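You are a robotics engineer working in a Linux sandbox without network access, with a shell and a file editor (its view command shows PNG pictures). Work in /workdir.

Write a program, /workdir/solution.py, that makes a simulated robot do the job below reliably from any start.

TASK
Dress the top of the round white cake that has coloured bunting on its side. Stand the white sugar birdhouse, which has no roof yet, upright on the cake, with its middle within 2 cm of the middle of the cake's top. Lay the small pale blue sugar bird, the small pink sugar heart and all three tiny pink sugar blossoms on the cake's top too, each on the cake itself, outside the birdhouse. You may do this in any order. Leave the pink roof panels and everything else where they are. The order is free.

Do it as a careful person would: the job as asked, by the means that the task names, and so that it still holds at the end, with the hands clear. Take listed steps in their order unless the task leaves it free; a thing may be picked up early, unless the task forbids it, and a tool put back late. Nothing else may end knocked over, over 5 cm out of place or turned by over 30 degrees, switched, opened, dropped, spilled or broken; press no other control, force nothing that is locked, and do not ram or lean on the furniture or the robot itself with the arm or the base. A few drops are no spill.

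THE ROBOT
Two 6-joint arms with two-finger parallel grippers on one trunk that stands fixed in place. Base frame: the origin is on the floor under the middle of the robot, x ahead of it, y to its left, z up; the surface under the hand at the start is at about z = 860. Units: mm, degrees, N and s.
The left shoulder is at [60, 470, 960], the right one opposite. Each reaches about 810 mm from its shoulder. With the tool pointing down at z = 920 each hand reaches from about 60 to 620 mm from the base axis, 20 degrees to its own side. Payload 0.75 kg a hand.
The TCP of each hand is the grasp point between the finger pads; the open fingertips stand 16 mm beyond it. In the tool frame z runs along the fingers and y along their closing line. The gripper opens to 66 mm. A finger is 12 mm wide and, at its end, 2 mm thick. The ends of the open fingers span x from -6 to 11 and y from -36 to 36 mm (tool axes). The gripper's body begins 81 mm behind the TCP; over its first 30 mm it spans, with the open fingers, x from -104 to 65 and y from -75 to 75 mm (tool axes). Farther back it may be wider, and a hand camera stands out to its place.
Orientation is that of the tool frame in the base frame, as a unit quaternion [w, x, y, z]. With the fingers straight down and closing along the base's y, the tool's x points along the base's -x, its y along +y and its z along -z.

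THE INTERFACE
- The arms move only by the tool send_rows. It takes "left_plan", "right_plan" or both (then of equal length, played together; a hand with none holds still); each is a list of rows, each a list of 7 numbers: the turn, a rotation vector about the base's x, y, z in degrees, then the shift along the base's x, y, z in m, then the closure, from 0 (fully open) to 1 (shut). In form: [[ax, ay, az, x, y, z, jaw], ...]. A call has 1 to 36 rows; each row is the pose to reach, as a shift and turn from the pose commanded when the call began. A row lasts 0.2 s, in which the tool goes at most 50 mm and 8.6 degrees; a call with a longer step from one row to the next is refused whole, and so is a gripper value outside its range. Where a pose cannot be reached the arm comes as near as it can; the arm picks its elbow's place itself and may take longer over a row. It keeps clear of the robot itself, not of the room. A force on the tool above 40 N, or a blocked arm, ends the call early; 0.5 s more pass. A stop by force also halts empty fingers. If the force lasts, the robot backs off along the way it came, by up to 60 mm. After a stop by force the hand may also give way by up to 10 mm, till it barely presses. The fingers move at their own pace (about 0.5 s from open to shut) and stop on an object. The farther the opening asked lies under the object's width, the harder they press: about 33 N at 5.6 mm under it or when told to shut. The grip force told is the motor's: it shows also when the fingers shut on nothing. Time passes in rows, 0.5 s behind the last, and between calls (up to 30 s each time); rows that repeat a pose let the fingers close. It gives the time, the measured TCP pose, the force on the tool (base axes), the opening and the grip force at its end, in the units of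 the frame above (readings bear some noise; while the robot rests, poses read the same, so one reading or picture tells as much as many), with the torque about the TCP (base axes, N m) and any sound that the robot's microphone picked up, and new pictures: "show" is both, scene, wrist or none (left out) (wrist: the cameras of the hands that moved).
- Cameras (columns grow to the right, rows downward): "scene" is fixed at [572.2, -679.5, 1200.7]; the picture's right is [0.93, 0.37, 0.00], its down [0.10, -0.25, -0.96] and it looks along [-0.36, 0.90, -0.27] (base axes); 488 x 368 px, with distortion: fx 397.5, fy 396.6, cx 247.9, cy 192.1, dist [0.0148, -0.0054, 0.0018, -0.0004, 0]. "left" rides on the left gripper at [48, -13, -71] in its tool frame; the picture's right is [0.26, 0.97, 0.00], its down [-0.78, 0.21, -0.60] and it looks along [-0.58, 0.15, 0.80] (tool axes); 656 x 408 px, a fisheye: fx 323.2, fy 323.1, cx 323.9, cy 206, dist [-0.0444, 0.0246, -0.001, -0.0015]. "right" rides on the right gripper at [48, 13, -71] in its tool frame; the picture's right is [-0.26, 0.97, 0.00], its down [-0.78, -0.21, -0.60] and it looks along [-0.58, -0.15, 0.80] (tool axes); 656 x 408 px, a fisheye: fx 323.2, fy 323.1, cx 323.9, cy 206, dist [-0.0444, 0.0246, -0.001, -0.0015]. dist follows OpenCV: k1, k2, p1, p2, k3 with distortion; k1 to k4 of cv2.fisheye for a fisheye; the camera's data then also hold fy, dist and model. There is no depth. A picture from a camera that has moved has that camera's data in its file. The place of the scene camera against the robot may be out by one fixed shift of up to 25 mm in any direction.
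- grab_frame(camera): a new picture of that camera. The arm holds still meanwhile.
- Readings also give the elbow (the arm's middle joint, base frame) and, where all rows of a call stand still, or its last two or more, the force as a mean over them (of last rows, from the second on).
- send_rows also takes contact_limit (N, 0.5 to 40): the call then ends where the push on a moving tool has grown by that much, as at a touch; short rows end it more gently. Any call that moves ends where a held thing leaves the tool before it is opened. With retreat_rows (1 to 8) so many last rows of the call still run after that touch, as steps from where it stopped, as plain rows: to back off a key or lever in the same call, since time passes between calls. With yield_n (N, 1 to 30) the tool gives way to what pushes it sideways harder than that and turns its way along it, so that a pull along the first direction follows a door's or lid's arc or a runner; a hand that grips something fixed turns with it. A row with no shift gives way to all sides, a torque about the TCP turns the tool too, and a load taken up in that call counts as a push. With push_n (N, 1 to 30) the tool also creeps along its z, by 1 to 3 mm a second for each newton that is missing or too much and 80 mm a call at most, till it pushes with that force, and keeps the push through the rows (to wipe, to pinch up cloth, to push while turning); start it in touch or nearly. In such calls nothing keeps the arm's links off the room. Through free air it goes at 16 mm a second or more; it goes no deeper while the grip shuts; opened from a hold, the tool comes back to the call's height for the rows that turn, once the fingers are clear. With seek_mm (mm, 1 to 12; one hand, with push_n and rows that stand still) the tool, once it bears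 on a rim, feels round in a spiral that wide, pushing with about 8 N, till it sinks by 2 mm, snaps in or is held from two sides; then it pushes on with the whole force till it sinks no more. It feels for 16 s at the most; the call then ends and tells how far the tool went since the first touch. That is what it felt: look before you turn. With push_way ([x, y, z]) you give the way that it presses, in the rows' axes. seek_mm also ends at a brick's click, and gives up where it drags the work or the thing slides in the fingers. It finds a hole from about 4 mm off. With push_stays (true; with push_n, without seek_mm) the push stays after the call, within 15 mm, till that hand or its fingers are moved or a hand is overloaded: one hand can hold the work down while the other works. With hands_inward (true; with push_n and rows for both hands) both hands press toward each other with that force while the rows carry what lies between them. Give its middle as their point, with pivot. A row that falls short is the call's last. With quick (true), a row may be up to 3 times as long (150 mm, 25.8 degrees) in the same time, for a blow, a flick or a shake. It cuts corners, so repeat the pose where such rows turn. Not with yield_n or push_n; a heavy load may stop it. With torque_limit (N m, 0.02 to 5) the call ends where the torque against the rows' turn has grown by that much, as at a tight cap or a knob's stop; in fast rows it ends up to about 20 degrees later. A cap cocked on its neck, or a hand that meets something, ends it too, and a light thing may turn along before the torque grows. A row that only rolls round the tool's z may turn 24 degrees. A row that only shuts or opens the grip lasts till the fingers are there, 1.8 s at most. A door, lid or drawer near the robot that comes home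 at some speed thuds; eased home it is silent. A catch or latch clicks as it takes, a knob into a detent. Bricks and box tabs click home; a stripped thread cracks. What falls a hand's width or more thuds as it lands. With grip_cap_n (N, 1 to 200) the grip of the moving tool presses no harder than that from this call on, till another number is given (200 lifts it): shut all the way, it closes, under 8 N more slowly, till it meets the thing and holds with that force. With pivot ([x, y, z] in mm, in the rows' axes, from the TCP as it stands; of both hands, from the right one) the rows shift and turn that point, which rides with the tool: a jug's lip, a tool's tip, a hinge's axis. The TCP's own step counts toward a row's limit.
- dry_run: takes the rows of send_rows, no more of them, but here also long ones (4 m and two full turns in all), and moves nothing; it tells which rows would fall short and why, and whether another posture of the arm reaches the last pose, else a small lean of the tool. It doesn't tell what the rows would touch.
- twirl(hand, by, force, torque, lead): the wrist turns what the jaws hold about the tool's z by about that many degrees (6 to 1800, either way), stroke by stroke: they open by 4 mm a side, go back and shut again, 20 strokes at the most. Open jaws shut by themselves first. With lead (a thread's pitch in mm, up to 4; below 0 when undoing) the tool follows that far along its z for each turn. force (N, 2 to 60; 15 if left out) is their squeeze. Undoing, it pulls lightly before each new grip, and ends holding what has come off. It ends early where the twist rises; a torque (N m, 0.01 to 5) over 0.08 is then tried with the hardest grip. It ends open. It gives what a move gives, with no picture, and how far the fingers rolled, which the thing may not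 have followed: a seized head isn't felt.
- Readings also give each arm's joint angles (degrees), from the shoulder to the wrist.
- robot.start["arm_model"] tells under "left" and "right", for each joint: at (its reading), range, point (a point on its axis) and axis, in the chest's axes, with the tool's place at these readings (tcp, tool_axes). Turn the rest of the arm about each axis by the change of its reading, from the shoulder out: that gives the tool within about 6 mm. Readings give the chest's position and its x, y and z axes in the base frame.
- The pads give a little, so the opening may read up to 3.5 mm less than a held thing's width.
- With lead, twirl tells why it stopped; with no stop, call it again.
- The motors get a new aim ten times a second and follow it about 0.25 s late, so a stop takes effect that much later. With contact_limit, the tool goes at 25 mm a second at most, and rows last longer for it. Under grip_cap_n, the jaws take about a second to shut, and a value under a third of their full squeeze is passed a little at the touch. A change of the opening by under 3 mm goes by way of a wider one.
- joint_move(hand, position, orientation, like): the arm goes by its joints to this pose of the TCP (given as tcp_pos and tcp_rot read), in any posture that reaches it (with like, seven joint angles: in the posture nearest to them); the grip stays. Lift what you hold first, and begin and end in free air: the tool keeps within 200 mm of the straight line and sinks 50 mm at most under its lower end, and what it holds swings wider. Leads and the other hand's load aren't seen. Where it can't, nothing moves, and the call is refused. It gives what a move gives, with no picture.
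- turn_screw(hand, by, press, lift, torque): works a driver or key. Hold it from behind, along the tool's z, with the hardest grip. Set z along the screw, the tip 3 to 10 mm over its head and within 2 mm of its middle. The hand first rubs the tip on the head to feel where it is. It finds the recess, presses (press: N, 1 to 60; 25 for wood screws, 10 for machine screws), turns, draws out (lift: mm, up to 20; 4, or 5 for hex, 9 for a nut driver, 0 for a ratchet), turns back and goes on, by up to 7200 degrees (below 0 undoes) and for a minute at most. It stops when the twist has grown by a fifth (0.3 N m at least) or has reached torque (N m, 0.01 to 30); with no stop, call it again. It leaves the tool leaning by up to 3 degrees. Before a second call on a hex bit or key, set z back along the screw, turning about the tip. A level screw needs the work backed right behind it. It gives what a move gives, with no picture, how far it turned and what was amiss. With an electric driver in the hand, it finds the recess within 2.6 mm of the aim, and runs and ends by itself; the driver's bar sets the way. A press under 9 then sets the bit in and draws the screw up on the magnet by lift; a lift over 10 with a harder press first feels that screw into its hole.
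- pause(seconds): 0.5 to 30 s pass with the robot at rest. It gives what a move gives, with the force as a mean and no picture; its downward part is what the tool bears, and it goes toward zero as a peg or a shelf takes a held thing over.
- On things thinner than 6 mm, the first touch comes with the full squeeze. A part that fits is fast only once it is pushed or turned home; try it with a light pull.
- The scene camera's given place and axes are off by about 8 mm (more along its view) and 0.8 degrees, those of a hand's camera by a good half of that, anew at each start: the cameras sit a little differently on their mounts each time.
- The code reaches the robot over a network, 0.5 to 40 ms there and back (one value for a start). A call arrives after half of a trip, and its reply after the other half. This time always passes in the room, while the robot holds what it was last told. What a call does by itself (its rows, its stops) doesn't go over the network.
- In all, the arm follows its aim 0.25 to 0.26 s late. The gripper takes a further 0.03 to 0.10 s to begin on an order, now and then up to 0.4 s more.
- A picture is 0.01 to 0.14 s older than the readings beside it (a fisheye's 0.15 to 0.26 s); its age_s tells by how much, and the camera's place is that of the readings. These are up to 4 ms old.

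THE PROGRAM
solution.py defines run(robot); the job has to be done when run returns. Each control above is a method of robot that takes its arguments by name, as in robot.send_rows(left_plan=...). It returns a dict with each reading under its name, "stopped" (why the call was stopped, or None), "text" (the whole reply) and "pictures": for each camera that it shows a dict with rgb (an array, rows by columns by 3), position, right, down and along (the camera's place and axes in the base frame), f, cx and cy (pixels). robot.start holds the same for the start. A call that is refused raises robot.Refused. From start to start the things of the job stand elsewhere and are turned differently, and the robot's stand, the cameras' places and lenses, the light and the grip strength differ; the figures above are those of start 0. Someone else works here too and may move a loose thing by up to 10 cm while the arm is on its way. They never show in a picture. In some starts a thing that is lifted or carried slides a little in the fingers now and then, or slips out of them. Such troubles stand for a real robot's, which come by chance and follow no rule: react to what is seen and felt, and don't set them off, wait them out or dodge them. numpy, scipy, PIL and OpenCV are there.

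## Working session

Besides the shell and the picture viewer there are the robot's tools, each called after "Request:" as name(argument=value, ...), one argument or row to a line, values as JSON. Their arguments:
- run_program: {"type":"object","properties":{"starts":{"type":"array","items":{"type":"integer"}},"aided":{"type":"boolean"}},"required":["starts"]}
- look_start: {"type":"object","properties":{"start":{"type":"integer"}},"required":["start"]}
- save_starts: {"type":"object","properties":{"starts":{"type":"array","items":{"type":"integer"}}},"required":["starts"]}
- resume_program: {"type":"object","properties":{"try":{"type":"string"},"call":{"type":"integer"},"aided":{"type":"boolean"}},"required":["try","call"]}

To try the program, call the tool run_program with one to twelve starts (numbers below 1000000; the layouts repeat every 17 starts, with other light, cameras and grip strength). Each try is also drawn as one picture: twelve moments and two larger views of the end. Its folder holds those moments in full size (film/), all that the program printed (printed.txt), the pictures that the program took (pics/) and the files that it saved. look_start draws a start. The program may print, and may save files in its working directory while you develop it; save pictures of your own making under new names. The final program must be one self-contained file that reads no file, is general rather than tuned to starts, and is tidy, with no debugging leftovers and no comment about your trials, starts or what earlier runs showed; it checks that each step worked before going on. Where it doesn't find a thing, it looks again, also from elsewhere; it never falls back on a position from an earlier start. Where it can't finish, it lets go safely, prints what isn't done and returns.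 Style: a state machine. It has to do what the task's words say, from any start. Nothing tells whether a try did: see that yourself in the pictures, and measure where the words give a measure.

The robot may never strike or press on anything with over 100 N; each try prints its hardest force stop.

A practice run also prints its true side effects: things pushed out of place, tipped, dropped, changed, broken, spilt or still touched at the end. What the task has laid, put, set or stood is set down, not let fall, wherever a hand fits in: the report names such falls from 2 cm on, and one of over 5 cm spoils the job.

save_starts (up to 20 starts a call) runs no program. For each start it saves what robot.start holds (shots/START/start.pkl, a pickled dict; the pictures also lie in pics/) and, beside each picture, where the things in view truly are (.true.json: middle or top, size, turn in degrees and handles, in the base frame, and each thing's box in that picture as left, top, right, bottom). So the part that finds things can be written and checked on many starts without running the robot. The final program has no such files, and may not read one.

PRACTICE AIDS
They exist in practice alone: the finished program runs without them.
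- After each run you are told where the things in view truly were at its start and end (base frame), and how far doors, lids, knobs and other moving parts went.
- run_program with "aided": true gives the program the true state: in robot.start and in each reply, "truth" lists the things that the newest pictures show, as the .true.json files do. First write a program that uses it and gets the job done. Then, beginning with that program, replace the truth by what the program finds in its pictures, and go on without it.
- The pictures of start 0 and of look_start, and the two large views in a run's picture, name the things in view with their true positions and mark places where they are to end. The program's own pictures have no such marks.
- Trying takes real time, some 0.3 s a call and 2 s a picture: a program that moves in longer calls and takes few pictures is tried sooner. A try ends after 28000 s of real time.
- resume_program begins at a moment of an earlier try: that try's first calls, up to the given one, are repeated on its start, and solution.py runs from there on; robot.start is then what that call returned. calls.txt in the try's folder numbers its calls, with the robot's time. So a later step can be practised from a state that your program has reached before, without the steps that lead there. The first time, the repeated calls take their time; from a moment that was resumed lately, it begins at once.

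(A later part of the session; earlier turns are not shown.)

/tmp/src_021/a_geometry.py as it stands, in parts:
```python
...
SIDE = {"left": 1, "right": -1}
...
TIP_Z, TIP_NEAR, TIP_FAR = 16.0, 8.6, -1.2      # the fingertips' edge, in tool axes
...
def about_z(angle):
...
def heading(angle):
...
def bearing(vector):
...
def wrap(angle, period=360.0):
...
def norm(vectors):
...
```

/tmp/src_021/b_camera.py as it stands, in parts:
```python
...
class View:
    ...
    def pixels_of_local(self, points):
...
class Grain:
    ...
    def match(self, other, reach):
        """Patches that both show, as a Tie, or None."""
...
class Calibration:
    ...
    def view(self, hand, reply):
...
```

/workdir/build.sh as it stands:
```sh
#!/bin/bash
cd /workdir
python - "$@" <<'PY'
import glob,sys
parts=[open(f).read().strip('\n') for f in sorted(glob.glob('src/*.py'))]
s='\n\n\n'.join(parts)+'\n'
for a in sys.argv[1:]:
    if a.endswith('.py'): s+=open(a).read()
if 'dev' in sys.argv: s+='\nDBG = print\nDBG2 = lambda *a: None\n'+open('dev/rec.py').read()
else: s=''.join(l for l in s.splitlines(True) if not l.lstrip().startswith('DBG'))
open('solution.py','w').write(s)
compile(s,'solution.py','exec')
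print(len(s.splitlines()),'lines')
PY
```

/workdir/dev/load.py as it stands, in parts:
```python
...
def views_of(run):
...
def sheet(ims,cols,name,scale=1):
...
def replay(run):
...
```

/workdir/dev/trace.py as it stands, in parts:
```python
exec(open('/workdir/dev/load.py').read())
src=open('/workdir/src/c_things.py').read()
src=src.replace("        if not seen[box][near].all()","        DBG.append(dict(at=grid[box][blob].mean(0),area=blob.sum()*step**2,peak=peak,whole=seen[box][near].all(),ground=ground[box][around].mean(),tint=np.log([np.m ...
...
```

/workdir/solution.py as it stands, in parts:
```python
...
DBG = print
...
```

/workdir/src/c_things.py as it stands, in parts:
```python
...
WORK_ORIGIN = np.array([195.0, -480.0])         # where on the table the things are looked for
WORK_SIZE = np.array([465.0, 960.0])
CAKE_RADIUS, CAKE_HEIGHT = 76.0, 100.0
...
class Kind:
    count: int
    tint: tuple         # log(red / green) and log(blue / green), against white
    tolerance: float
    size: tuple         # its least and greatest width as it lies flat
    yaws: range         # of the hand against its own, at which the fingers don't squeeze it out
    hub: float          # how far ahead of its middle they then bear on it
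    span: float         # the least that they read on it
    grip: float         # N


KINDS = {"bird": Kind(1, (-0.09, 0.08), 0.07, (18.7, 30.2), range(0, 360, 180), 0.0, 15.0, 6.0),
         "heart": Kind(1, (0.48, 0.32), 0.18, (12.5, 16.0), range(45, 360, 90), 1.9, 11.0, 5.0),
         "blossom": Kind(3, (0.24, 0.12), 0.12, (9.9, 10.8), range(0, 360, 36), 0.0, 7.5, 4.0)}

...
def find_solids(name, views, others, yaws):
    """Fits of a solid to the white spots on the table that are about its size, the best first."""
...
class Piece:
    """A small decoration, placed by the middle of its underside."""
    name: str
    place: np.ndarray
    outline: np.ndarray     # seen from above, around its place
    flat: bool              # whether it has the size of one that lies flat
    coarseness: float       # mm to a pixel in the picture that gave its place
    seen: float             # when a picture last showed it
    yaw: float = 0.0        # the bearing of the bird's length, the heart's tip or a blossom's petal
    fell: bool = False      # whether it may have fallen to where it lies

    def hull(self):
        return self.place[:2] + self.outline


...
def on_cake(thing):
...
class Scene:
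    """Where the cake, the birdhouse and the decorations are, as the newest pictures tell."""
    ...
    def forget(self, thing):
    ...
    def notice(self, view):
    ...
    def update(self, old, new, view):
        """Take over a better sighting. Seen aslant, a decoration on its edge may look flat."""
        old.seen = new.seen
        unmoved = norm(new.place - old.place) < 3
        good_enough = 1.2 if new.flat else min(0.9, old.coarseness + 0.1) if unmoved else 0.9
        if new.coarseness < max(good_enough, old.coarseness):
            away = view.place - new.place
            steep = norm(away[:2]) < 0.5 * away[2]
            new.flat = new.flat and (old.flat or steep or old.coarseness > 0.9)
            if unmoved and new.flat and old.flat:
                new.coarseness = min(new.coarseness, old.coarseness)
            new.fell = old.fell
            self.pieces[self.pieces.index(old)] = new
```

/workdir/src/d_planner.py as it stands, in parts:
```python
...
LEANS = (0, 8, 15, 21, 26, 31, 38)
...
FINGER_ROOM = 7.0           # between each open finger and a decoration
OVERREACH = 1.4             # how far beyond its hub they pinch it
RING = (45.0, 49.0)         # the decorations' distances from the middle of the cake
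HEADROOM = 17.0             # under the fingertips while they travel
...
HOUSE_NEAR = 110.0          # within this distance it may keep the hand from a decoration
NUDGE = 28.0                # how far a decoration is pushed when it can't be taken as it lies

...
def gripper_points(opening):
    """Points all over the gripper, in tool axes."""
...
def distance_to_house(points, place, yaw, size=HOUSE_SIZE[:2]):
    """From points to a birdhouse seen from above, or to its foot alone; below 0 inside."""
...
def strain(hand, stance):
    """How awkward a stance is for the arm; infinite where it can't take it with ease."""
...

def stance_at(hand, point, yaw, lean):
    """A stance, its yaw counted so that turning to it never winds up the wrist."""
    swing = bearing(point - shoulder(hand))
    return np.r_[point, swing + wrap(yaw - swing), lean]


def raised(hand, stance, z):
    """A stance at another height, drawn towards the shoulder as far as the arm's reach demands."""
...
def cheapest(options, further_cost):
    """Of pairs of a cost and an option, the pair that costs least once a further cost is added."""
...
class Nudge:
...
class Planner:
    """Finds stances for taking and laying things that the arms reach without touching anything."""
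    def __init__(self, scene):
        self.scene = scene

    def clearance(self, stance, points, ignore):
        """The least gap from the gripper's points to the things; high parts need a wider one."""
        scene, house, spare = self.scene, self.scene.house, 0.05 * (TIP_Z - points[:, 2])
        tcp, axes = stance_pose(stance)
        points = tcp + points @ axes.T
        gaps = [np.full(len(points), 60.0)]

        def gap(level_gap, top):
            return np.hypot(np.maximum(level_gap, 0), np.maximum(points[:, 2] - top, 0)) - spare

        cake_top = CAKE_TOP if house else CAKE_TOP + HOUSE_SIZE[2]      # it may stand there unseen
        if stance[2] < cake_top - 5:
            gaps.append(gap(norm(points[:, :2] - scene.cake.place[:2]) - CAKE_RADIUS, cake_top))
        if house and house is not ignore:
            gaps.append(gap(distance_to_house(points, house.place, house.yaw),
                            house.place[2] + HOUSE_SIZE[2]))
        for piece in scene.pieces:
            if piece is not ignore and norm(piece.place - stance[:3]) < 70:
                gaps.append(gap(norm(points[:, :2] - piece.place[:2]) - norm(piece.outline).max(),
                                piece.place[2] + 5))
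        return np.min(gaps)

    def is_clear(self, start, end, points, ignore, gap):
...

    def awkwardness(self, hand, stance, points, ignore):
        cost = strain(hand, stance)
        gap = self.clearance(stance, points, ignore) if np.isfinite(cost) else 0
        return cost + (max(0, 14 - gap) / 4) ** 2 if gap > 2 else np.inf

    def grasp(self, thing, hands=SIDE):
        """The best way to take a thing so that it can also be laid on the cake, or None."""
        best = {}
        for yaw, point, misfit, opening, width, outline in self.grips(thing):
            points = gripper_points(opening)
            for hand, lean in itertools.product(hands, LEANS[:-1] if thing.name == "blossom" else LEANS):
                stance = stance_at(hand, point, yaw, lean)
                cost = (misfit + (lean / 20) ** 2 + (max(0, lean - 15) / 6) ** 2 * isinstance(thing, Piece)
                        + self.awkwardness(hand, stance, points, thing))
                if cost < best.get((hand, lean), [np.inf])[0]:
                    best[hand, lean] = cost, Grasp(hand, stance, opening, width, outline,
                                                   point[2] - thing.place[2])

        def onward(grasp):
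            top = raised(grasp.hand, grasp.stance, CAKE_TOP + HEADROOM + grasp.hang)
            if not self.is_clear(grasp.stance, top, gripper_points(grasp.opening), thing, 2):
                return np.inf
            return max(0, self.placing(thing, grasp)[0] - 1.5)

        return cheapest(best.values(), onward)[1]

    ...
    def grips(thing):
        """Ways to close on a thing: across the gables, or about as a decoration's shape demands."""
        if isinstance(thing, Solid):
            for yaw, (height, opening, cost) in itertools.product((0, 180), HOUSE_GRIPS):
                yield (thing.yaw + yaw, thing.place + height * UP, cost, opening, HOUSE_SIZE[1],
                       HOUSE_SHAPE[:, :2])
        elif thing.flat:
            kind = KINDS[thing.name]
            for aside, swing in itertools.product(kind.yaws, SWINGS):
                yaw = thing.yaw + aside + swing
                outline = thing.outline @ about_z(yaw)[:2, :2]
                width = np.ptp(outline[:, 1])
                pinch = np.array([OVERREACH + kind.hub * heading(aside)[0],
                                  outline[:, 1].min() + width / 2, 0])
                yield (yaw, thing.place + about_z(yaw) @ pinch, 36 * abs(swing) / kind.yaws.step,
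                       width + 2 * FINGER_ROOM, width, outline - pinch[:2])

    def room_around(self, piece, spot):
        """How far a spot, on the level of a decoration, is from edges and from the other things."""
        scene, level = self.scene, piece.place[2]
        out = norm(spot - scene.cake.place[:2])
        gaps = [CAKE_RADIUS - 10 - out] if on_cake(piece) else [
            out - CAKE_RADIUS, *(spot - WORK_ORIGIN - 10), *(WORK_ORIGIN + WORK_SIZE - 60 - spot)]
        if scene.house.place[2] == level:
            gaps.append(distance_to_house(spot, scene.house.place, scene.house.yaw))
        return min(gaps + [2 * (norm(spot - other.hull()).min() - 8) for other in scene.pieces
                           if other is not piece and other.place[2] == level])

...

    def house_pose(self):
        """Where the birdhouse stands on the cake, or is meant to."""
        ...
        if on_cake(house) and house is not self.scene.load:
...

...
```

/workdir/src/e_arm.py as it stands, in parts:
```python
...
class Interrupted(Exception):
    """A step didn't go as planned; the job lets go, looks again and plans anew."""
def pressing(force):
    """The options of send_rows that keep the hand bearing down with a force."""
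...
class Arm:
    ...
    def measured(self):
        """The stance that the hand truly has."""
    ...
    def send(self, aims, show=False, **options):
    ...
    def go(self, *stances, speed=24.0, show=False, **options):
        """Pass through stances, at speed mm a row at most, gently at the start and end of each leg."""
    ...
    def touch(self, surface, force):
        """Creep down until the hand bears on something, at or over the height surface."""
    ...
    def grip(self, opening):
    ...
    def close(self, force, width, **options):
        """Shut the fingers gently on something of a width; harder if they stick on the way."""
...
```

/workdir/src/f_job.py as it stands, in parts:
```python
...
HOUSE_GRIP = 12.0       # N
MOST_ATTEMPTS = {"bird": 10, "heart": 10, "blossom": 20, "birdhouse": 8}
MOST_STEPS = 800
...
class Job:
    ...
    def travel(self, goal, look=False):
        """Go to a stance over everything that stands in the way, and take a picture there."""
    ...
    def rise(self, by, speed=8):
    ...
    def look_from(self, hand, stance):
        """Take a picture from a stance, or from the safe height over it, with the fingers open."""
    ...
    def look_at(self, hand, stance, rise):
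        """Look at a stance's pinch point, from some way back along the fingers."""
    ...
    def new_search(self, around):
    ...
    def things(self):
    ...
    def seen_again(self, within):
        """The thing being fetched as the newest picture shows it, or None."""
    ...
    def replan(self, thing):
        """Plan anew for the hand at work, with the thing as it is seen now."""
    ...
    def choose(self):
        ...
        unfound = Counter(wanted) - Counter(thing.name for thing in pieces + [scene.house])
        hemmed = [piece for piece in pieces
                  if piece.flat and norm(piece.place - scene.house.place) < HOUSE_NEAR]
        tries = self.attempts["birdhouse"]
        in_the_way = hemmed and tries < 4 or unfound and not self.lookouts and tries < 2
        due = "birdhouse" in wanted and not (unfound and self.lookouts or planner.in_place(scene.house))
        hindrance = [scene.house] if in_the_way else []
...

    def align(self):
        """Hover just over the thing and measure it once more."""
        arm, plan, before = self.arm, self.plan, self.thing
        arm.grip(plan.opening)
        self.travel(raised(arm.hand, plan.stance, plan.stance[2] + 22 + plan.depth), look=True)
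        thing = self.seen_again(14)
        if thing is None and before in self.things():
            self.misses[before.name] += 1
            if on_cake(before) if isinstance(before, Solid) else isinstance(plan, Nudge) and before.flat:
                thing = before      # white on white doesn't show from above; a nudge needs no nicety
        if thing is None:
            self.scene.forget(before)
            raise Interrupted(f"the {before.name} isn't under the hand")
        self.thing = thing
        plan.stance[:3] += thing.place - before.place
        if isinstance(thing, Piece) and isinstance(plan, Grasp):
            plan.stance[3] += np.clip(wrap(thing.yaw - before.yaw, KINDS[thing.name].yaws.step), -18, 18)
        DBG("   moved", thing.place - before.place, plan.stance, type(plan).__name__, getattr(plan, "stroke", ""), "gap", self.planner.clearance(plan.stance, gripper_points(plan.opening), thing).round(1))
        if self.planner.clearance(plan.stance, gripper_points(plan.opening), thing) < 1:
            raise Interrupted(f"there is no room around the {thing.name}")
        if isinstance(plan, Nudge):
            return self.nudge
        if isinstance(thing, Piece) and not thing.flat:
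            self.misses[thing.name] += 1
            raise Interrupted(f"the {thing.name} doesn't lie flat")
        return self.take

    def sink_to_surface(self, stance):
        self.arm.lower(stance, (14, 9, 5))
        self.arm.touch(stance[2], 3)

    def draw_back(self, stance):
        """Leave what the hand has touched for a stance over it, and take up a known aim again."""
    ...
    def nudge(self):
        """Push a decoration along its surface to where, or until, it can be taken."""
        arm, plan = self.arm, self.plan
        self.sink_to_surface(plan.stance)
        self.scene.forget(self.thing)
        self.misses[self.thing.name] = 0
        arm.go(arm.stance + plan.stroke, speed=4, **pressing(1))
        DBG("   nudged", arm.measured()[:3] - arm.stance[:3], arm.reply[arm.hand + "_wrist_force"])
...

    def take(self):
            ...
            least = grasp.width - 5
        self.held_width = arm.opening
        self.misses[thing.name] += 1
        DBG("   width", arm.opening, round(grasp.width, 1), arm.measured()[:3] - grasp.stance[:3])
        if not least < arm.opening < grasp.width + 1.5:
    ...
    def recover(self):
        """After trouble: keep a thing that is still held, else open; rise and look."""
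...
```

```bash
cd /workdir; cat > /tmp/r5.py <<'E'
import glob,sys,numpy as np
np.set_printoptions(precision=1,suppress=True,linewidth=200)
R=[]
for f in sorted(sum([glob.glob(f'/workdir/runs/{a}_*/log.txt') for a in sys.argv[1:]],[])):
    s=int(f.split('start')[1].split('/')[0])
    for l in open(f):
        if l.startswith('ROW'): R.append([s]+[{'True':1,'False':0}.get(x,x) for x in l.split()[2:]])
R=np.array(R,float)
names='s lean cap press rel ox oy oz x3 x2y xy2 w w2 dx dy dz ayaw ax ay flat stage t'.split()
D={n:R[:,i] for i,n in enumerate(names)}
ok=D['stage']==3
for k in ('s','lean','cap','press'):
    print(k,{v:f"{(~ok)[D[k]==v].sum()}/{(D[k]==v).sum()}" for v in np.unique(D[k]).tolist()})
for k,b in (('ox',range(-7,7,2)),('rel',range(-15,15,5)),('oy',range(-4,4,1))):
    st=b.step;print(k,{v:f"{(~ok)[(D[k]>=v)&(D[k]<v+st)].sum()}/{((D[k]>=v)&(D[k]<v+st)).sum()}" for v in b})
print(names)
for r in R[~ok]: print(' '.join('%g'%x for x in r))
E
python /tmp/r5.py 025
```

```text
s {0.0: '10/45', 2.0: '5/21', 3.0: '1/1', 5.0: '7/45', 14.0: '5/11', 31.0: '5/20'}
lean {8.0: '0/17', 15.0: '16/61', 21.0: '13/46', 26.0: '4/19'}
cap {3.0: '10/41', 6.0: '16/66', 12.0: '7/36'}
press {0.0: '12/39', 1.0: '13/64', 3.0: '8/40'}
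ox {-7: '0/0', -5: '8/23', -3: '2/20', -1: '3/33', 1: '11/31', 3: '6/18', 5: '3/18'}
rel {-15: '1/1', -10: '8/26', -5: '8/31', 0: '6/39', 5: '10/46', 10: '0/0'}
oy {-4: '0/0', -3: '0/1', -2: '7/19', -1: '18/59', 0: '6/47', 1: '2/15', 2: '0/2', 3: '0/0'}
['s', 'lean', 'cap', 'press', 'rel', 'ox', 'oy', 'oz', 'x3', 'x2y', 'xy2', 'w', 'w2', 'dx', 'dy', 'dz', 'ayaw', 'ax', 'ay', 'flat', 'stage', 't']
0 15 3 0 5.5 -4.5 -0.7 0.1 -7.5 87.1 9.8 22.4 0 -0.1 2.2 -0.2 5.7 -0.2 0.5 1 0 0
0 15 6 3 3.1 2.3 0.2 -0.2 -2.9 87.6 6.6 16.6 0 1.7 -1.4 0.2 38.5 -2.2 4.7 1 2 3
0 21 3 0 -6 3.1 -1.4 -0.1 1.7 91.3 7.2 20 0 0.1 -0.2 -0 -5.3 -0.6 -6.6 1 1 1.9
0 15 6 0 -1 0.7 -0.6 -0 -2.1 88.9 7.7 16.6 0 0.1 0.1 0 5.5 -1.1 3.9 1 2 3
0 21 3 0 -7.5 -4.6 -1 -0.2 -6.2 89 8.4 13.3 0 0.7 0.3 0.1 19.1 6 1.1 1 0 0
0 15 6 1 -4.7 -3.6 -1 0.1 0.4 91.7 6.8 14.4 0 -0.1 0 0 12 6 0.1 1 0 0
0 21 6 1 5.4 4.7 -1.7 0.2 -5.5 90 8.4 16.9 0 0.1 1.6 -0.2 -2.7 3 -4.1 1 1 1.5
0 15 6 3 -9.9 2.3 0.1 -0 -7.1 88.2 9.5 16.7 0 -0.3 0 -0 41.8 -5.6 9.7 1 2 3.1
0 21 3 1 -10.1 0.5 -0.3 0 -7 88.4 9.7 17.2 0 1.2 0.1 -0.1 -6.5 -0.1 0.5 1 1 1.3
0 21 3 0 7.5 2.1 -0.8 0.1 -6.2 89.5 10.1 24.3 0 -0.1 2.2 -0.2 8.5 -0.1 0.1 1 0 0
14 15 3 1 5.7 4.2 -0.5 0.3 -13.3 86.3 11.8 17 0 0.3 0.1 -0 -1 -0.9 -6.3 1 2 5.5
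14 15 12 1 6.3 -0.4 0.3 0.4 -9.3 84.8 10.7 16.3 0 0.2 0.1 0.1 12.6 -2 0.7 1 2 3.4
14 15 12 1 5.6 4.2 -0.3 0.3 -11.3 86.2 10.2 16.3 0 -0.2 0.2 0.2 -4.4 -1.8 -5.1 1 1 1.7
14 21 6 1 -6.4 -1.9 -2 1 -2.2 89 7.1 14.9 0 1.4 2.5 0.7 10 2.5 1.7 1 0 0
14 15 3 3 -4.7 5.7 -1.7 0.2 -11.6 89.2 10.7 0 0 -0.1 0.2 -0.1 -58.7 -13.2 7.4 1 0 0
2 26 6 1 7.1 -2.9 1.4 0.6 -0.5 95 7.5 16.7 0 -0.3 -0.3 -0 15.6 -0.1 -2.1 1 2 4.9
2 15 12 3 -3.7 1.3 -1.2 0.8 -6.7 94.6 9.6 16.4 0 0.4 -1.7 -0.3 15.7 -7.1 7.7 1 2 4.5
2 15 3 1 8.2 1 1.2 0.6 -6.7 93.1 9.3 0.2 0 0 -0.4 0.1 -56.3 -17.7 8.6 1 0 0
2 15 6 0 8.4 5.3 0.6 0.5 -12 91.3 11.9 0 0 -0.4 -0.2 0.1 -67.9 -19.9 11.1 1 0 0
2 15 12 0 -9.4 2.4 -1 0.9 -4.1 -96.7 -6.1 13.8 0 -0.7 -0.6 -0.4 24.1 -5.9 -4 1 0 0
3 15 6 1 2.6 1.9 -0 1.3 -6 88.1 9.2 16.6 0 -0.2 0.5 0 16 8.5 -2.9 0 2 2.9
31 21 3 0 -3 -3.7 -0.8 0.1 7.2 91.2 4.4 13 0 -0.3 0.5 0.9 23.5 7.6 1.4 1 0 0
31 21 6 1 -1 3 -1.2 0.4 1.2 90.4 5.7 16.7 0 -0.2 0.6 -0.3 -6.2 1 0.2 1 1 1.2
31 21 12 0 2.1 4.8 -1.1 0.4 -0.7 92.7 8 16.3 0 -0.4 1.3 -0.1 -1.3 0.5 -7.2 1 2 4.2
31 26 12 3 -5.9 -3.2 -0.1 -0.2 8.4 95.6 5.3 0.1 0 1.2 1.1 0.2 17.6 29.6 1.1 1 0 0
31 21 6 3 -9.3 6.4 0.9 0.5 -0.8 89.9 8.3 14 0 1.1 -0.5 -0.1 -21.1 -2.1 2.7 1 0 0
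5 21 6 1 3.5 2 -0.4 0.6 -5.5 89.7 8.8 16.3 0 0.6 1 0 14.4 0.2 1.2 1 2 2
5 21 6 0 0.2 1.9 -0.1 0.7 -2.5 86.2 7.5 16.9 0 -0.4 -0.9 0.2 -6.2 0.6 -1.4 1 1 1.5
5 21 12 1 4.2 2.4 -0.2 0.8 -7.8 87.5 9.7 16 0 0.3 0.3 0.1 -5.6 1.9 -0.7 1 1 1.4
5 15 6 3 5.5 2.5 -0.9 0.8 -6.9 89 9 16.7 0 -0.2 2.4 -0.1 -4.2 0.7 1.9 1 1 1.3
5 15 6 3 -9 -3.2 -0.4 0.8 -9.3 89.9 10.2 16.9 0 0.2 -0.5 0.2 8.1 0.2 0.1 1 1 1.2
5 26 6 0 -3.5 -3.6 -0.7 0.8 -6.6 93.1 9.1 8.7 0 -0.6 -2.1 -0.3 31.4 15.1 -0.5 1 0 0
5 26 3 0 -3.5 -3.6 -0.8 0.6 2.8 90.9 5.9 17.3 0 -0.1 -0.1 0 11.6 17.5 -3.3 1 1 1.4
```

```bash
cd /workdir; cat >> /tmp/r5.py <<'E'
import cv2
im=np.full((900,1600,3),255,np.uint8)
col={0:(0,0,255),1:(255,0,255),2:(0,140,255),3:(0,160,0)}
for i,lean in enumerate((8,15,21,26)):
    for row,(key,lo,hi) in enumerate((('rel',-13,13),('w',15,19))):
        x0,y0=i*400,row*450
        cv2.rectangle(im,(x0,y0),(x0+399,y0+449),(0,0,0),1);cv2.putText(im,f'lean {lean}: ox vs {key}',(x0+5,y0+20),0,0.6,(0,0,0),1)
        for t in range(-6,7,2): cv2.line(im,(x0+200+t*27,y0+30),(x0+200+t*27,y0+449),(220,220,220) if t else (120,120,120),1)
        for j in np.where(D['lean']==lean)[0]:
            y=np.clip((D[key][j]-lo)/(hi-lo),0,1)
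            cv2.circle(im,(int(x0+200+D['ox'][j]*27),int(y0+440-400*y)),{3:4,6:6,12:9}.get(int(D['cap'][j]),11),col[int(D['stage'][j])],-1 if D['x2y'][j]>0 else 2)
cv2.imwrite('/tmp/a.png',im)
E
python /tmp/r5.py 025 >/dev/null
```

```text
(no output)
```

View /tmp/a.png

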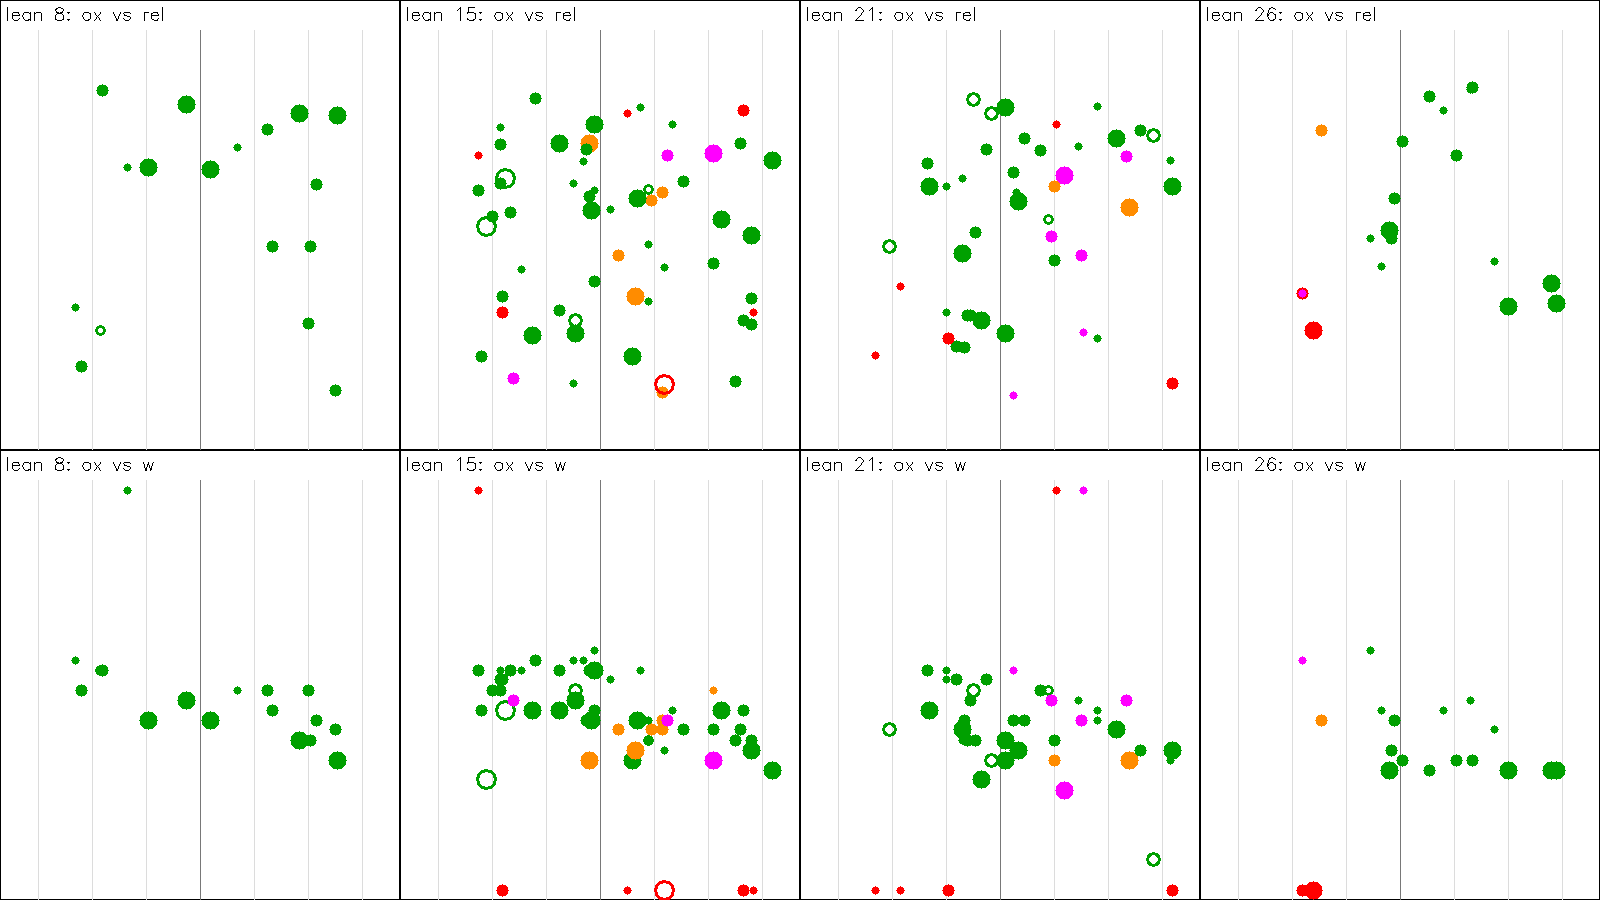

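```bash
cd /workdir; cat > /tmp/b3.py <<'E'
exec(open('/workdir/dev/load.py').read())
import re
ims=[]
for run in sys.argv[1:]:
    L,V=views_of(run)
    T=open(f'runs/{run}/log.txt').read().split('\n')
    pics=[]
    for i,l in enumerate(T):
        m=re.match(r'   \[pic (\d+)',l)
        if m: pics.append(int(m[1]))
        if l.startswith('ROW'):
            p=l.split()
            if p[-2]=='3' and p[2] in('15','21'):
                v=V[pics[-2]];c=v.pixels_of_local((np.array([5,0,16.])-v.given_mount[0])@v.given_mount[1]).astype(int)
                im=cv2.resize(v.rgb[c[1]-60:c[1]+60,c[0]-60:c[0]+60],None,fx=1.7,fy=1.7,interpolation=cv2.INTER_CUBIC)
                cv2.putText(im,f'L{p[2]} ox{p[6]} w{p[13]}',(3,15),0,0.55,(255,255,0),2)
                ims.append((float(p[6]),im))
ims.sort(key=lambda a:a[0])
sheet([i for _,i in ims][:40],8,'/tmp/a.png')
E
python /tmp/b3.py 025_start5
```

```text
(no output)
```

View /tmp/a.png

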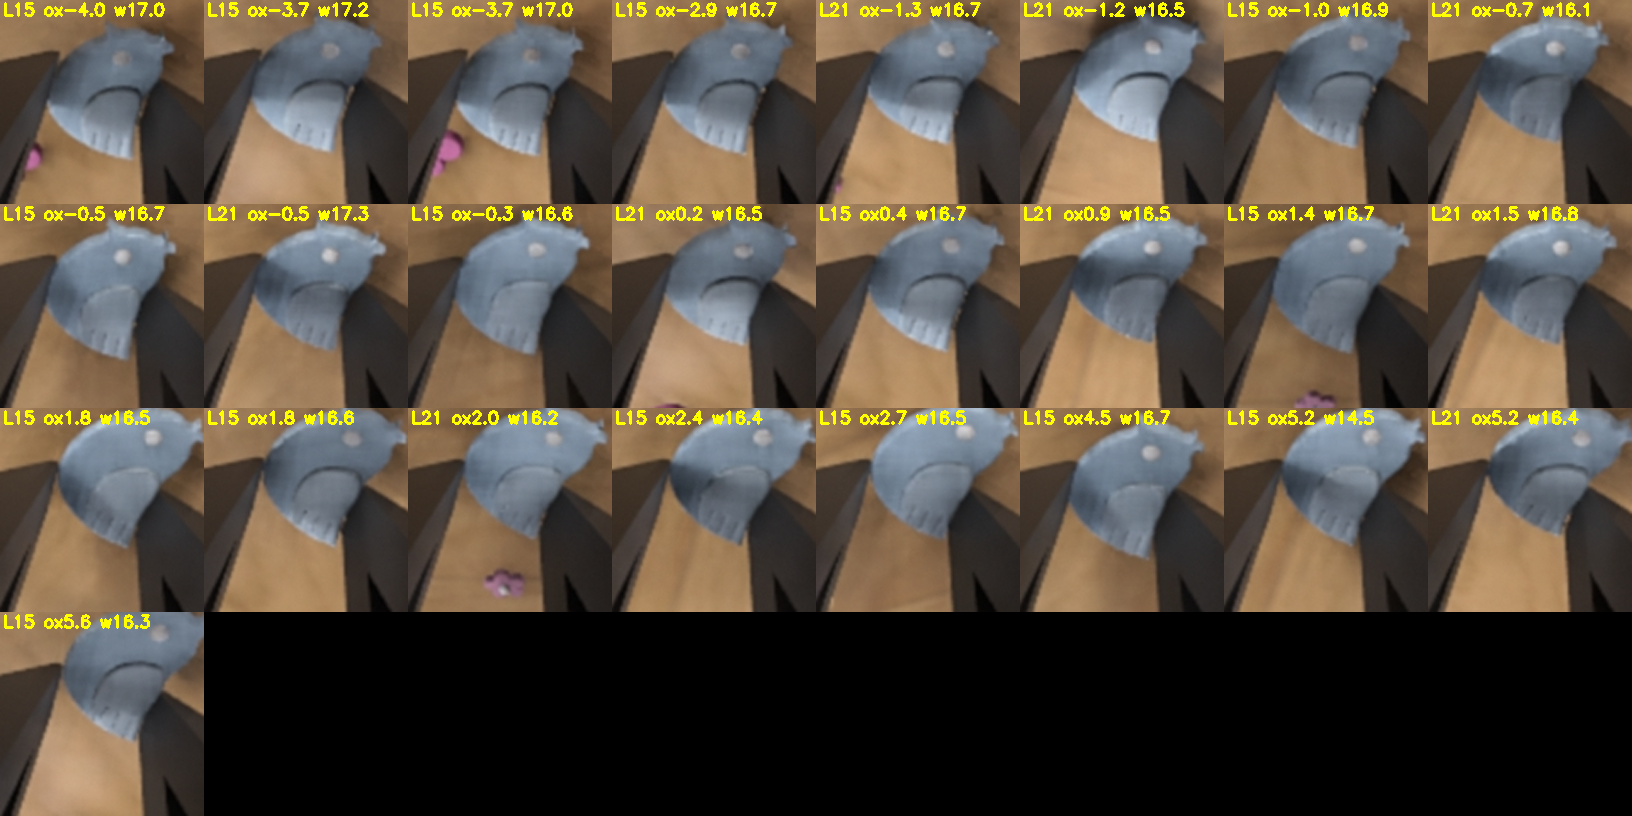

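```bash
cd /workdir; cp -r src /tmp/src_025; python - <<'E'
import re
def sub(f,a,b,n=1):
    s=open(f).read(); assert s.count(a)>=1,(f,a); assert n==0 or s.count(a)==n,(a,s.count(a)); open(f,'w').write(s.replace(a,b))
f='src/d_planner.py'
sub(f,'''    def clearance(self, stance, points, ignore):
        """The least gap from the gripper's points to the things; high parts need a wider one."""
''','''    def clearance(self, stance, points, *ignore):
        """The least gap from the gripper's points to the things; high parts need a wider one."""
''')
sub(f,'''        def gap(level_gap, top):
            return np.hypot(np.maximum(level_gap, 0), np.maximum(points[:, 2] - top, 0)) - spare
''','''        def gap(level_gap, top, rounding=0):
            beyond = np.maximum(np.array([level_gap, points[:, 2] - top]) + rounding, 0)
            return np.hypot(*beyond) - rounding - spare
''')
sub(f,'''- CAKE_RADIUS, cake_top))
        if house and house is not ignore:''','''- CAKE_RADIUS, cake_top, 6))
        if house and house not in ignore:''')
sub(f,"if piece is not ignore and norm(piece.place - stance[:3]) < 70:","if piece not in ignore and norm(piece.place - stance[:3]) < 70:")
sub(f,'''    def awkwardness(self, hand, stance, points, ignore):
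        cost = strain(hand, stance)
        gap = self.clearance(stance, points, ignore) if np.isfinite(cost) else 0
        return cost + (max(0, 14 - gap) / 4) ** 2 if gap > 2 else np.inf
''','''    def awkwardness(self, hand, stance, points, *ignore, least_gap=2):
        cost = strain(hand, stance)
        gap = self.clearance(stance, points, *ignore) if np.isfinite(cost) else -np.inf
        return cost + (max(0, 14 - gap) / 4) ** 2 if gap > least_gap else np.inf
''')
sub(f,'''                cost = (misfit + (lean / 20) ** 2 + (max(0, lean - 15) / 6) ** 2 * isinstance(thing, Piece)
                        + self.awkwardness(hand, stance, points, thing))
''','''                cost = misfit + lean_cost(thing, lean) + self.awkwardness(hand, stance, points, thing)
''')
sub(f,'''def stance_at(hand''','''def lean_cost(thing, lean):
    """The more the fingers lean, the less of a flat decoration their pads catch."""
    return (lean / 20) ** 2 + (max(0, lean - 10) / 8) ** 2 * isinstance(thing, Piece)


def stance_at(hand''')
s=open(f).read()
a=s.index('    def room_around(');b=s.index('    def house_pose(')
s=s[:a]+'''    def has_room(self, piece, spot):
        """Whether a spot on the level of a decoration is off the edges and off the other things."""
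        scene, level = self.scene, piece.place[2]
        out = norm(spot - scene.cake.place[:2])
        gaps = [CAKE_RADIUS - 10 - out] if on_cake(piece) else [
            out - CAKE_RADIUS, *(spot - WORK_ORIGIN - 10), *(WORK_ORIGIN + WORK_SIZE - 60 - spot)]
        if scene.house.place[2] == level:
            gaps.append(distance_to_house(spot, scene.house.place, scene.house.yaw))
        return min(gaps + [norm(spot - other.hull()).min() - 3 for other in scene.pieces
                           if other is not piece and other.place[2] == level]) > 10

    def confinement(self, piece, spot):
        """How awkward it would be to take a decoration at a spot, however it is turned."""
        points = gripper_points(30)
        return np.mean([min([30] + [
            lean_cost(piece, lean) + self.awkwardness(hand, stance_at(hand, spot, yaw, lean), points, piece)
            for hand, lean, yaw in itertools.product(SIDE, LEANS[:5], (way, way + 180))])
            for way in range(0, 180, 45)])

    def nudge(self, piece, hands=SIDE):
        """A stroke of the shut fingers that tips a decoration flat and into the open, or None."""
        options, points = [], gripper_points(0)
        for way, push in itertools.product(range(0, 360, 10), NUDGES[:1] if on_cake(piece) else NUDGES[1:]):
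            along, end = piece.outline @ heading(way), piece.place + np.r_[push * heading(way), 0]
            if not self.has_room(piece, end[:2]):
                continue
            stroke = np.r_[(push + FINGER_ROOM) * heading(way), 0, 0, 0]
            cost = self.confinement(piece, end) + push / 12 + (0 if piece.flat else np.ptp(along))
            behind = piece.place[:2] + (along.min() - FINGER_ROOM - 2) * heading(way)
            for hand, lean, yaw, aside in itertools.product(hands, LEANS, (way - 90, way + 90), (0, 2, 4, 6)):
                point = np.r_[behind - aside * heading(yaw), piece.place[2]]
                options.append((cost + aside * (1 + lean / 10) + (lean / 20) ** 2 + self.chance.uniform(0, 2),
                                Nudge(hand, stance_at(hand, point, yaw, lean), stroke)))

        def effort(nudge):      # on its way the hand may push other decorations too, if it must
            worst = self.awkwardness(nudge.hand, nudge.stance, points, piece, least_gap=0)
            for share in np.linspace(0.2, 1, 5) if np.isfinite(worst) else ():
                at = nudge.hand, nudge.stance + share * nudge.stroke, points
                worst = max(worst, min(self.awkwardness(*at, piece, least_gap=0),
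                                       self.awkwardness(*at, *self.scene.pieces, least_gap=0) + 20))
            return worst

        return cheapest(options, effort)[1]

'''+s[b:]
s=s.replace('''NUDGE = 28.0                # how far a decoration is pushed when it can't be taken as it lies''','''NUDGES = (9, 28, 50)        # how far one that can't be taken is pushed: on the cake; on the table''')
s=s.replace('''        self.scene = scene

    def clearance''','''        self.scene = scene
        self.chance = np.random.default_rng(0)      # so that a nudge in vain isn't repeated exactly

    def clearance''')
s=s.replace("OVERREACH = 1.4             # how far beyond its hub they pinch it\n","")
s=s.replace("pinch = np.array([OVERREACH + kind.hub","pinch = np.array([kind.overreach + kind.hub")
open(f,'w').write(s)
f='src/c_things.py'
sub(f,'''    span: float         # the least''','''    overreach: float    # how far beyond that they pinch it
    span: float         # the least''')
sub(f,"range(0, 360, 180), 0.0, 15.0","range(0, 360, 180), 0.0, -0.8, 15.0")
sub(f,"1.9, 11.0","1.9, 1.4, 11.0")
sub(f,"0.0, 7.5, 4.0","0.0, 1.4, 7.5, 4.0")
E
cat > /tmp/c1.py <<'E'
exec(open('/workdir/dev/load.py').read())
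L,V,C=replay('012_start3');V=V[:10]
S=Scene(find_solids('cake',V,[],(0,))[0],V);P=Planner(S)
S.house.place=np.array([450,-300,860.]);S.cake.place[:2]=[340,0]
bl=[p for p in S.pieces if p.name==sys.argv[1]][0]
for r in eval(sys.argv[2]):
  for a in range(0,181,20):
    bl.place=np.r_[S.cake.place[:2]+r*heading(a),860];S.pieces=[bl]
    t=time.time();g=P.grasp(bl);n=None if g else P.nudge(bl);t=time.time()-t
    if n:
        end=bl.place+n.stroke[:3]*(1-7/norm(n.stroke[:3]));aside=(bl.place-n.stance[:3])[:2]@heading(n.stance[3])
    print(r,a,f'grasp {g.hand[0]}{g.stance[4]:.0f}' if g else f'nudge {n.hand[0]} lean{n.stance[4]:.0f} aside{aside:.0f} way{wrap(bearing(n.stroke)-a):.0f} len{norm(n.stroke):.0f} conf{P.confinement(bl,end):.0f}' if n else 'NONE',f't{t:.0f}',flush=True)
E
python /tmp/c1.py blossom "(81,84,90)"
```

```text
81 0 NONE t3
81 20 NONE t4
81 40 nudge l lean31 aside4 way90 len57 conf21 t4
81 60 nudge l lean31 aside4 way90 len57 conf24 t4
81 80 nudge l lean26 aside6 way80 len57 conf17 t5
81 100 nudge l lean31 aside4 way-90 len57 conf21 t7
81 120 nudge l lean26 aside6 way80 len57 conf18 t7
81 140 nudge l lean26 aside6 way-80 len57 conf17 t7
81 160 nudge l lean26 aside6 way80 len57 conf19 t7
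81 180 nudge l lean26 aside6 way80 len57 conf18 t8
84 0 NONE t5
84 20 NONE t5
84 40 nudge l lean26 aside2 way90 len57 conf19 t5
84 60 nudge l lean26 aside2 way90 len57 conf23 t5
84 80 nudge l lean26 aside2 way90 len57 conf19 t5
84 100 nudge l lean26 aside2 way-90 len57 conf19 t4
84 120 nudge l lean26 aside2 way90 len57 conf19 t5
84 140 nudge l lean26 aside2 way-90 len57 conf19 t6
84 160 nudge l lean26 aside2 way90 len57 conf20 t8
84 180 nudge r lean26 aside2 way90 len57 conf19 t8
90 0 NONE t5
90 20 nudge l lean38 aside4 way-50 len35 conf30 t5
90 40 grasp l26 t1
90 60 grasp l26 t1
90 80 grasp l26 t1
90 100 grasp l26 t1
90 120 grasp l21 t1
90 140 grasp l26 t1
90 160 grasp l21 t1
90 180 grasp r26 t1
```

```bash
cd /workdir; python - <<'E'
def sub(f,a,b,n=1):
    s=open(f).read(); assert s.count(a)>=1,(f,a); assert n==0 or s.count(a)==n,(a,s.count(a)); open(f,'w').write(s.replace(a,b))
f='src/d_planner.py'
sub(f,"(way - 90, way + 90), (0, 2, 4, 6))","(way - 90, way + 90), ASIDES)")
sub(f,"NUDGES = (9","ASIDES = (0, 1.5, 3, 4.5, 6)    # how far the fingers may pass by the middle of what they push\nNUDGES = (9")
sub(f,"0.05 * (TIP_Z","0.04 * (TIP_Z")
f='src/c_things.py'
sub(f,'''    fell: bool = False      # whether it may have fallen to where it lies
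''','''    fell: bool = False      # whether it may have fallen to where it lies
    confirmed: bool = False     # whether a second picture has shown it there
''')
sub(f,'''        old.seen = new.seen
''','''        old.seen, old.confirmed, new.confirmed = new.seen, True, True
''')
f='src/f_job.py'
sub(f,'{"bird": 10, "heart": 10, "blossom": 20, "birdhouse": 8}','{"bird": 14, "heart": 14, "blossom": 28, "birdhouse": 8}')
sub(f,'''        hemmed = [piece for piece in pieces
                  if piece.flat and norm(piece.place - scene.house.place) < HOUSE_NEAR]
        tries = self.attempts["birdhouse"]
        in_the_way = hemmed and tries < 4 or unfound and not self.lookouts and tries < 2
''','''        near = [piece for piece in pieces if norm((piece.place - scene.house.place)[:2]) < HOUSE_NEAR]
        hemmed = [piece for piece in near if piece.flat and not on_cake(scene.house)]
        tries = self.attempts["birdhouse"]
        in_the_way = near and tries < 4 or unfound and not self.lookouts and tries < 2
''')
s=open(f).read()
a=s.index('    def align(');b=s.index('    def sink_to_surface(')
s=s[:a]+'''    def align(self):
        """Hover just over the thing and measure it once more."""
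        arm, plan, before = self.arm, self.plan, self.thing
        arm.grip(plan.opening)
        self.travel(raised(arm.hand, plan.stance, plan.stance[2] + 22 + plan.depth), look=True)
        thing = self.seen_again(14)
        if thing is None and before in self.things():
            if on_cake(before) if isinstance(before, Solid) else isinstance(plan, Nudge) and before.confirmed:
                thing = before      # white on white doesn't show from above; a nudge needs no nicety
            else:
                self.misses[before.name] += 1
                self.scene.forget(before)
        if thing is None:
            raise Interrupted(f"the {before.name} isn't under the hand")
        if isinstance(plan, Nudge):
            state = self.replan(thing)
            return self.nudge if state == self.align and isinstance(self.plan, Nudge) else state
        self.thing = thing
        self.misses[thing.name] += 1        # until it is lifted
        plan.stance[:3] += thing.place - before.place
        if isinstance(thing, Piece):
            plan.stance[3] += np.clip(wrap(thing.yaw - before.yaw, KINDS[thing.name].yaws.step), -18, 18)
            if not thing.flat:
                raise Interrupted(f"the {thing.name} doesn't lie flat")
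        DBG("   moved", thing.place - before.place, plan.stance, "gap", self.planner.clearance(plan.stance, gripper_points(plan.opening), thing).round(1))
        if self.planner.clearance(plan.stance, gripper_points(plan.opening), thing) < 1:
            raise Interrupted(f"there is no room around the {thing.name}")
        return self.take

'''+s[b:]
s=s.replace('''        self.held_width = arm.opening
        self.misses[thing.name] += 1
''','''        self.held_width = arm.opening
''')
s=s.replace('''        arm, plan = self.arm, self.plan
        self.sink_to_surface(plan.stance)
''','''        arm, plan = self.arm, self.plan
        DBG("   stroke", plan.stance, plan.stroke, self.thing.place, self.thing.flat)
        self.travel(raised(arm.hand, plan.stance, plan.stance[2] + 22))
        self.sink_to_surface(plan.stance)
''')
open(f,'w').write(s)
E
python /tmp/c1.py blossom "(81,)"; python /tmp/c1.py heart "(83,)"; python /tmp/c1.py bird "(86,)"
```

```text
81 0 NONE t5
81 20 NONE t6
81 40 nudge l lean26 aside4 way90 len57 conf20 t6
81 60 nudge l lean26 aside4 way90 len57 conf24 t6
81 80 nudge l lean26 aside5 way90 len57 conf20 t6
81 100 nudge l lean26 aside5 way-90 len57 conf21 t6
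81 120 nudge l lean26 aside5 way90 len57 conf20 t6
81 140 nudge l lean26 aside4 way-90 len57 conf20 t7
81 160 nudge l lean26 aside6 way80 len57 conf18 t7
81 180 nudge l lean26 aside4 way90 len57 conf20 t6
83 0 NONE t4
83 20 NONE t5
83 40 nudge l lean38 aside2 way90 len57 conf19 t6
83 60 nudge l lean38 aside2 way90 len57 conf23 t6
83 80 nudge l lean38 aside1 way90 len57 conf19 t6
83 100 nudge l lean26 aside3 way-90 len57 conf20 t6
83 120 nudge l lean26 aside3 way90 len57 conf19 t7
83 140 nudge l lean26 aside3 way-90 len57 conf19 t8
83 160 nudge l lean38 aside1 way90 len57 conf20 t9
83 180 nudge r lean38 aside2 way-90 len57 conf19 t8
86 0 NONE t4
86 20 NONE t6
86 40 grasp l21 t0
86 60 nudge l lean38 aside-0 way80 len57 conf18 t6
86 80 nudge l lean31 aside-0 way90 len57 conf18 t7
86 100 nudge l lean26 aside0 way-90 len57 conf18 t6
86 120 nudge l lean26 aside0 way90 len57 conf18 t7
86 140 nudge l lean31 aside-0 way90 len57 conf19 t7
86 160 nudge l lean26 aside-0 way90 len57 conf19 t8
86 180 grasp r21 t0
```

```bash
cd /workdir; sed -i 's/^ASIDES = (0, 1.5, 3, 4.5, 6)   /ASIDES = (0, 1.5, 3, 4.5, 6, 9)/' src/d_planner.py; cat > dev/exp_lift.py <<'E'


_yaw_of = yaw_of
class _Yaw(float): pass
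def yaw_of(name, points):
    y = _Yaw(_yaw_of(name, points)); y.points = points
    return y


class Job(Job):
    def choose(self):
        if getattr(self, "busy", False):
            return None
        self.busy = True
        self.rng = np.random.default_rng(int(abs(self.robot.start["left_tcp_pos"][0] * 100 + self.robot.start["right_tcp_pos"][1] * 7)))
        self.cycles("bird", 22, [15, 15, 21, 21, 26, 31], (-3, 1.5), [6, 6, 10])
        self.cycles("heart", 30, [8, 15, 15, 21, 21, 26], (-2, 3.5), [5, 5, 9])
        return self.finish

    def cycles(self, name, count, leans, span, caps):
        scene, planner, rng, kind = self.scene, self.planner, self.rng, KINDS[name]
        thing, done, searches, home = None, 0, 0, None
        while done < count and searches < 30:
            try:
                if thing is None:
                    hearts = [p for p in scene.pieces if p.name == name and not on_cake(p)]
                    options = [(p, g) for p in hearts for g in [planner.grasp(p)] if g]
                    searches += 1
                    nudge = not options and hearts and planner.nudge(hearts[0])
                    if nudge:
                        self.thing, self.plan = hearts[0], nudge
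                        state = self.approach
                        while state in (self.approach, self.align, self.nudge):
                            print(state.__name__)
                            state = state()
                        continue
                    if not options:
                        if not self.lookouts: break
                        self.look_from(*self.lookouts.pop(0)); continue
                    self.thing, self.plan = min(options, key=lambda o: o[1].stance[4])
                    self.look_at(self.plan.hand, self.plan.stance, 60)
                    thing = self.seen_again(30)
                    if thing is None:
                        scene.forget(self.thing); continue
                    base = self.plan.stance.copy()
                    home = np.array([400.0, 250.0 * np.sign(base[1])])
                    self.arm.grip(34)
                    self.travel(raised(self.arm.hand, base, 882), look=True)
                    self.thing = thing; thing = self.seen_again(14)
                    if thing is None or not thing.flat:
                        thing = None; continue
                arm, points = self.arm, gripper_points(34)
                for _ in range(300):
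                    lean = rng.choice(leans)
                    aside = rng.choice(kind.yaws)
                    st = stance_at(arm.hand, thing.place, thing.yaw + aside, lean)
                    if planner.awkwardness(arm.hand, st, points, thing) < 8 and planner.is_clear(arm.stance, st + [0, 0, 22, 0, 0], points, thing, 5): break
                else:
                    scene.forget(thing); thing = None; continue
                self.thing = thing
                arm.go(raised(arm.hand, st, 882), speed=10, show=True)
                scene.notice(self.calibration.view(arm.hand, arm.reply))
                thing = self.seen_again(14)
                if thing is None or not thing.flat:
                    thing = None; continue
                self.thing = thing
                cap, fwd, press = rng.choice(caps), rng.uniform(*span), 1
                aside = min(kind.yaws, key=lambda a: abs(wrap(thing.yaw + a - st[3])))
                st[3] += wrap(thing.yaw + aside + rng.uniform(-8, 8) - st[3])
                local = thing.outline @ about_z(st[3])[:2, :2]
                width = np.ptp(local[:, 1])
                hub = kind.hub * heading(aside)[0]
                st[:3] = thing.place + about_z(st[3]) @ [fwd + hub, local[:, 1].min() + width / 2, 0]
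                arm.grip(width + 14)
                self.sink_to_surface(st)
                m0 = arm.measured()
                off = about_z(m0[3]).T @ (m0[:3] - thing.place) - [hub, 0, 0]
                rel = wrap(thing.yaw + aside - m0[3])
                P = thing.yaw.points @ about_z(thing.yaw + aside)[:2, :2]
                mom = [wrap(aside), np.mean(P[:, 0] ** 2 * P[:, 1]), np.mean(P[:, 0] * P[:, 1] ** 2)]
                arm.close(float(cap), width, **pressing(int(press)))
                m1, w, stage, t0 = arm.measured(), arm.opening, 0, arm.reply["clock"]
                down = arm.stance.copy()
                w2 = 0
                try:
                    if kind.span < w < width + 1.5:
                        stage = 1
                        self.rise(15, speed=6)
                        if arm.opening > 0.7 * w:
                            stage = 2
                            up = arm.stance.copy()
                            arm.go(up + [0, 0, 12, 8, 0], up + [0, 0, 0, -8, 0], up + [0, 0, 12, 8, 0], up + [0, 0, 0, -8, 0], up + [0, 0, 12, 0, 0], up, speed=18)
                            w2 = arm.opening
                            if w2 > 0.7 * w:
                                stage = 3
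                                to = down[:2] + np.clip(home - down[:2], -12, 12)
                                if planner.has_room(thing, to) and all(norm(to - p.place[:2]) > 50 for p in scene.pieces if p is not thing):
                                    down[:2] = to
                                arm.go(down + [0, 0, 4, 0, 0], speed=6)
                                arm.touch(860, 3)
                except Interrupted as trouble:
                    print("trouble", trouble)
                t1 = arm.reply["clock"] - t0
                arm.grip(width + 10)
                self.draw_back(raised(arm.hand, arm.stance, 882))
                arm.grip(34)
                arm.send([arm.aim] * 2, show=True)
                scene.notice(self.calibration.view(arm.hand, arm.reply))
                new = self.seen_again(40)
                after = (wrap(new.yaw - m0[3], 180), *(about_z(m0[3]).T @ (new.place - thing.place))[:2], new.flat) if new else (np.nan,) * 4
                print("ROW", name, lean, cap, press, *np.round([rel, *off, *mom, w, w2, *(about_z(m0[3]).T @ (m1[:3] - m0[:3])), *after], 1), stage, round(t1, 1))
                done += 1
                thing = new if new and new.flat else None
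                if thing is None:
                    self.new_search(arm.stance)
                    self.look_at(arm.hand, arm.stance, 50)
            except Interrupted as trouble:
                print("trouble", trouble)
                self.recover(); thing = None
E
./build.sh dev dev/exp_lift.py
```

```text
1906 lines
```

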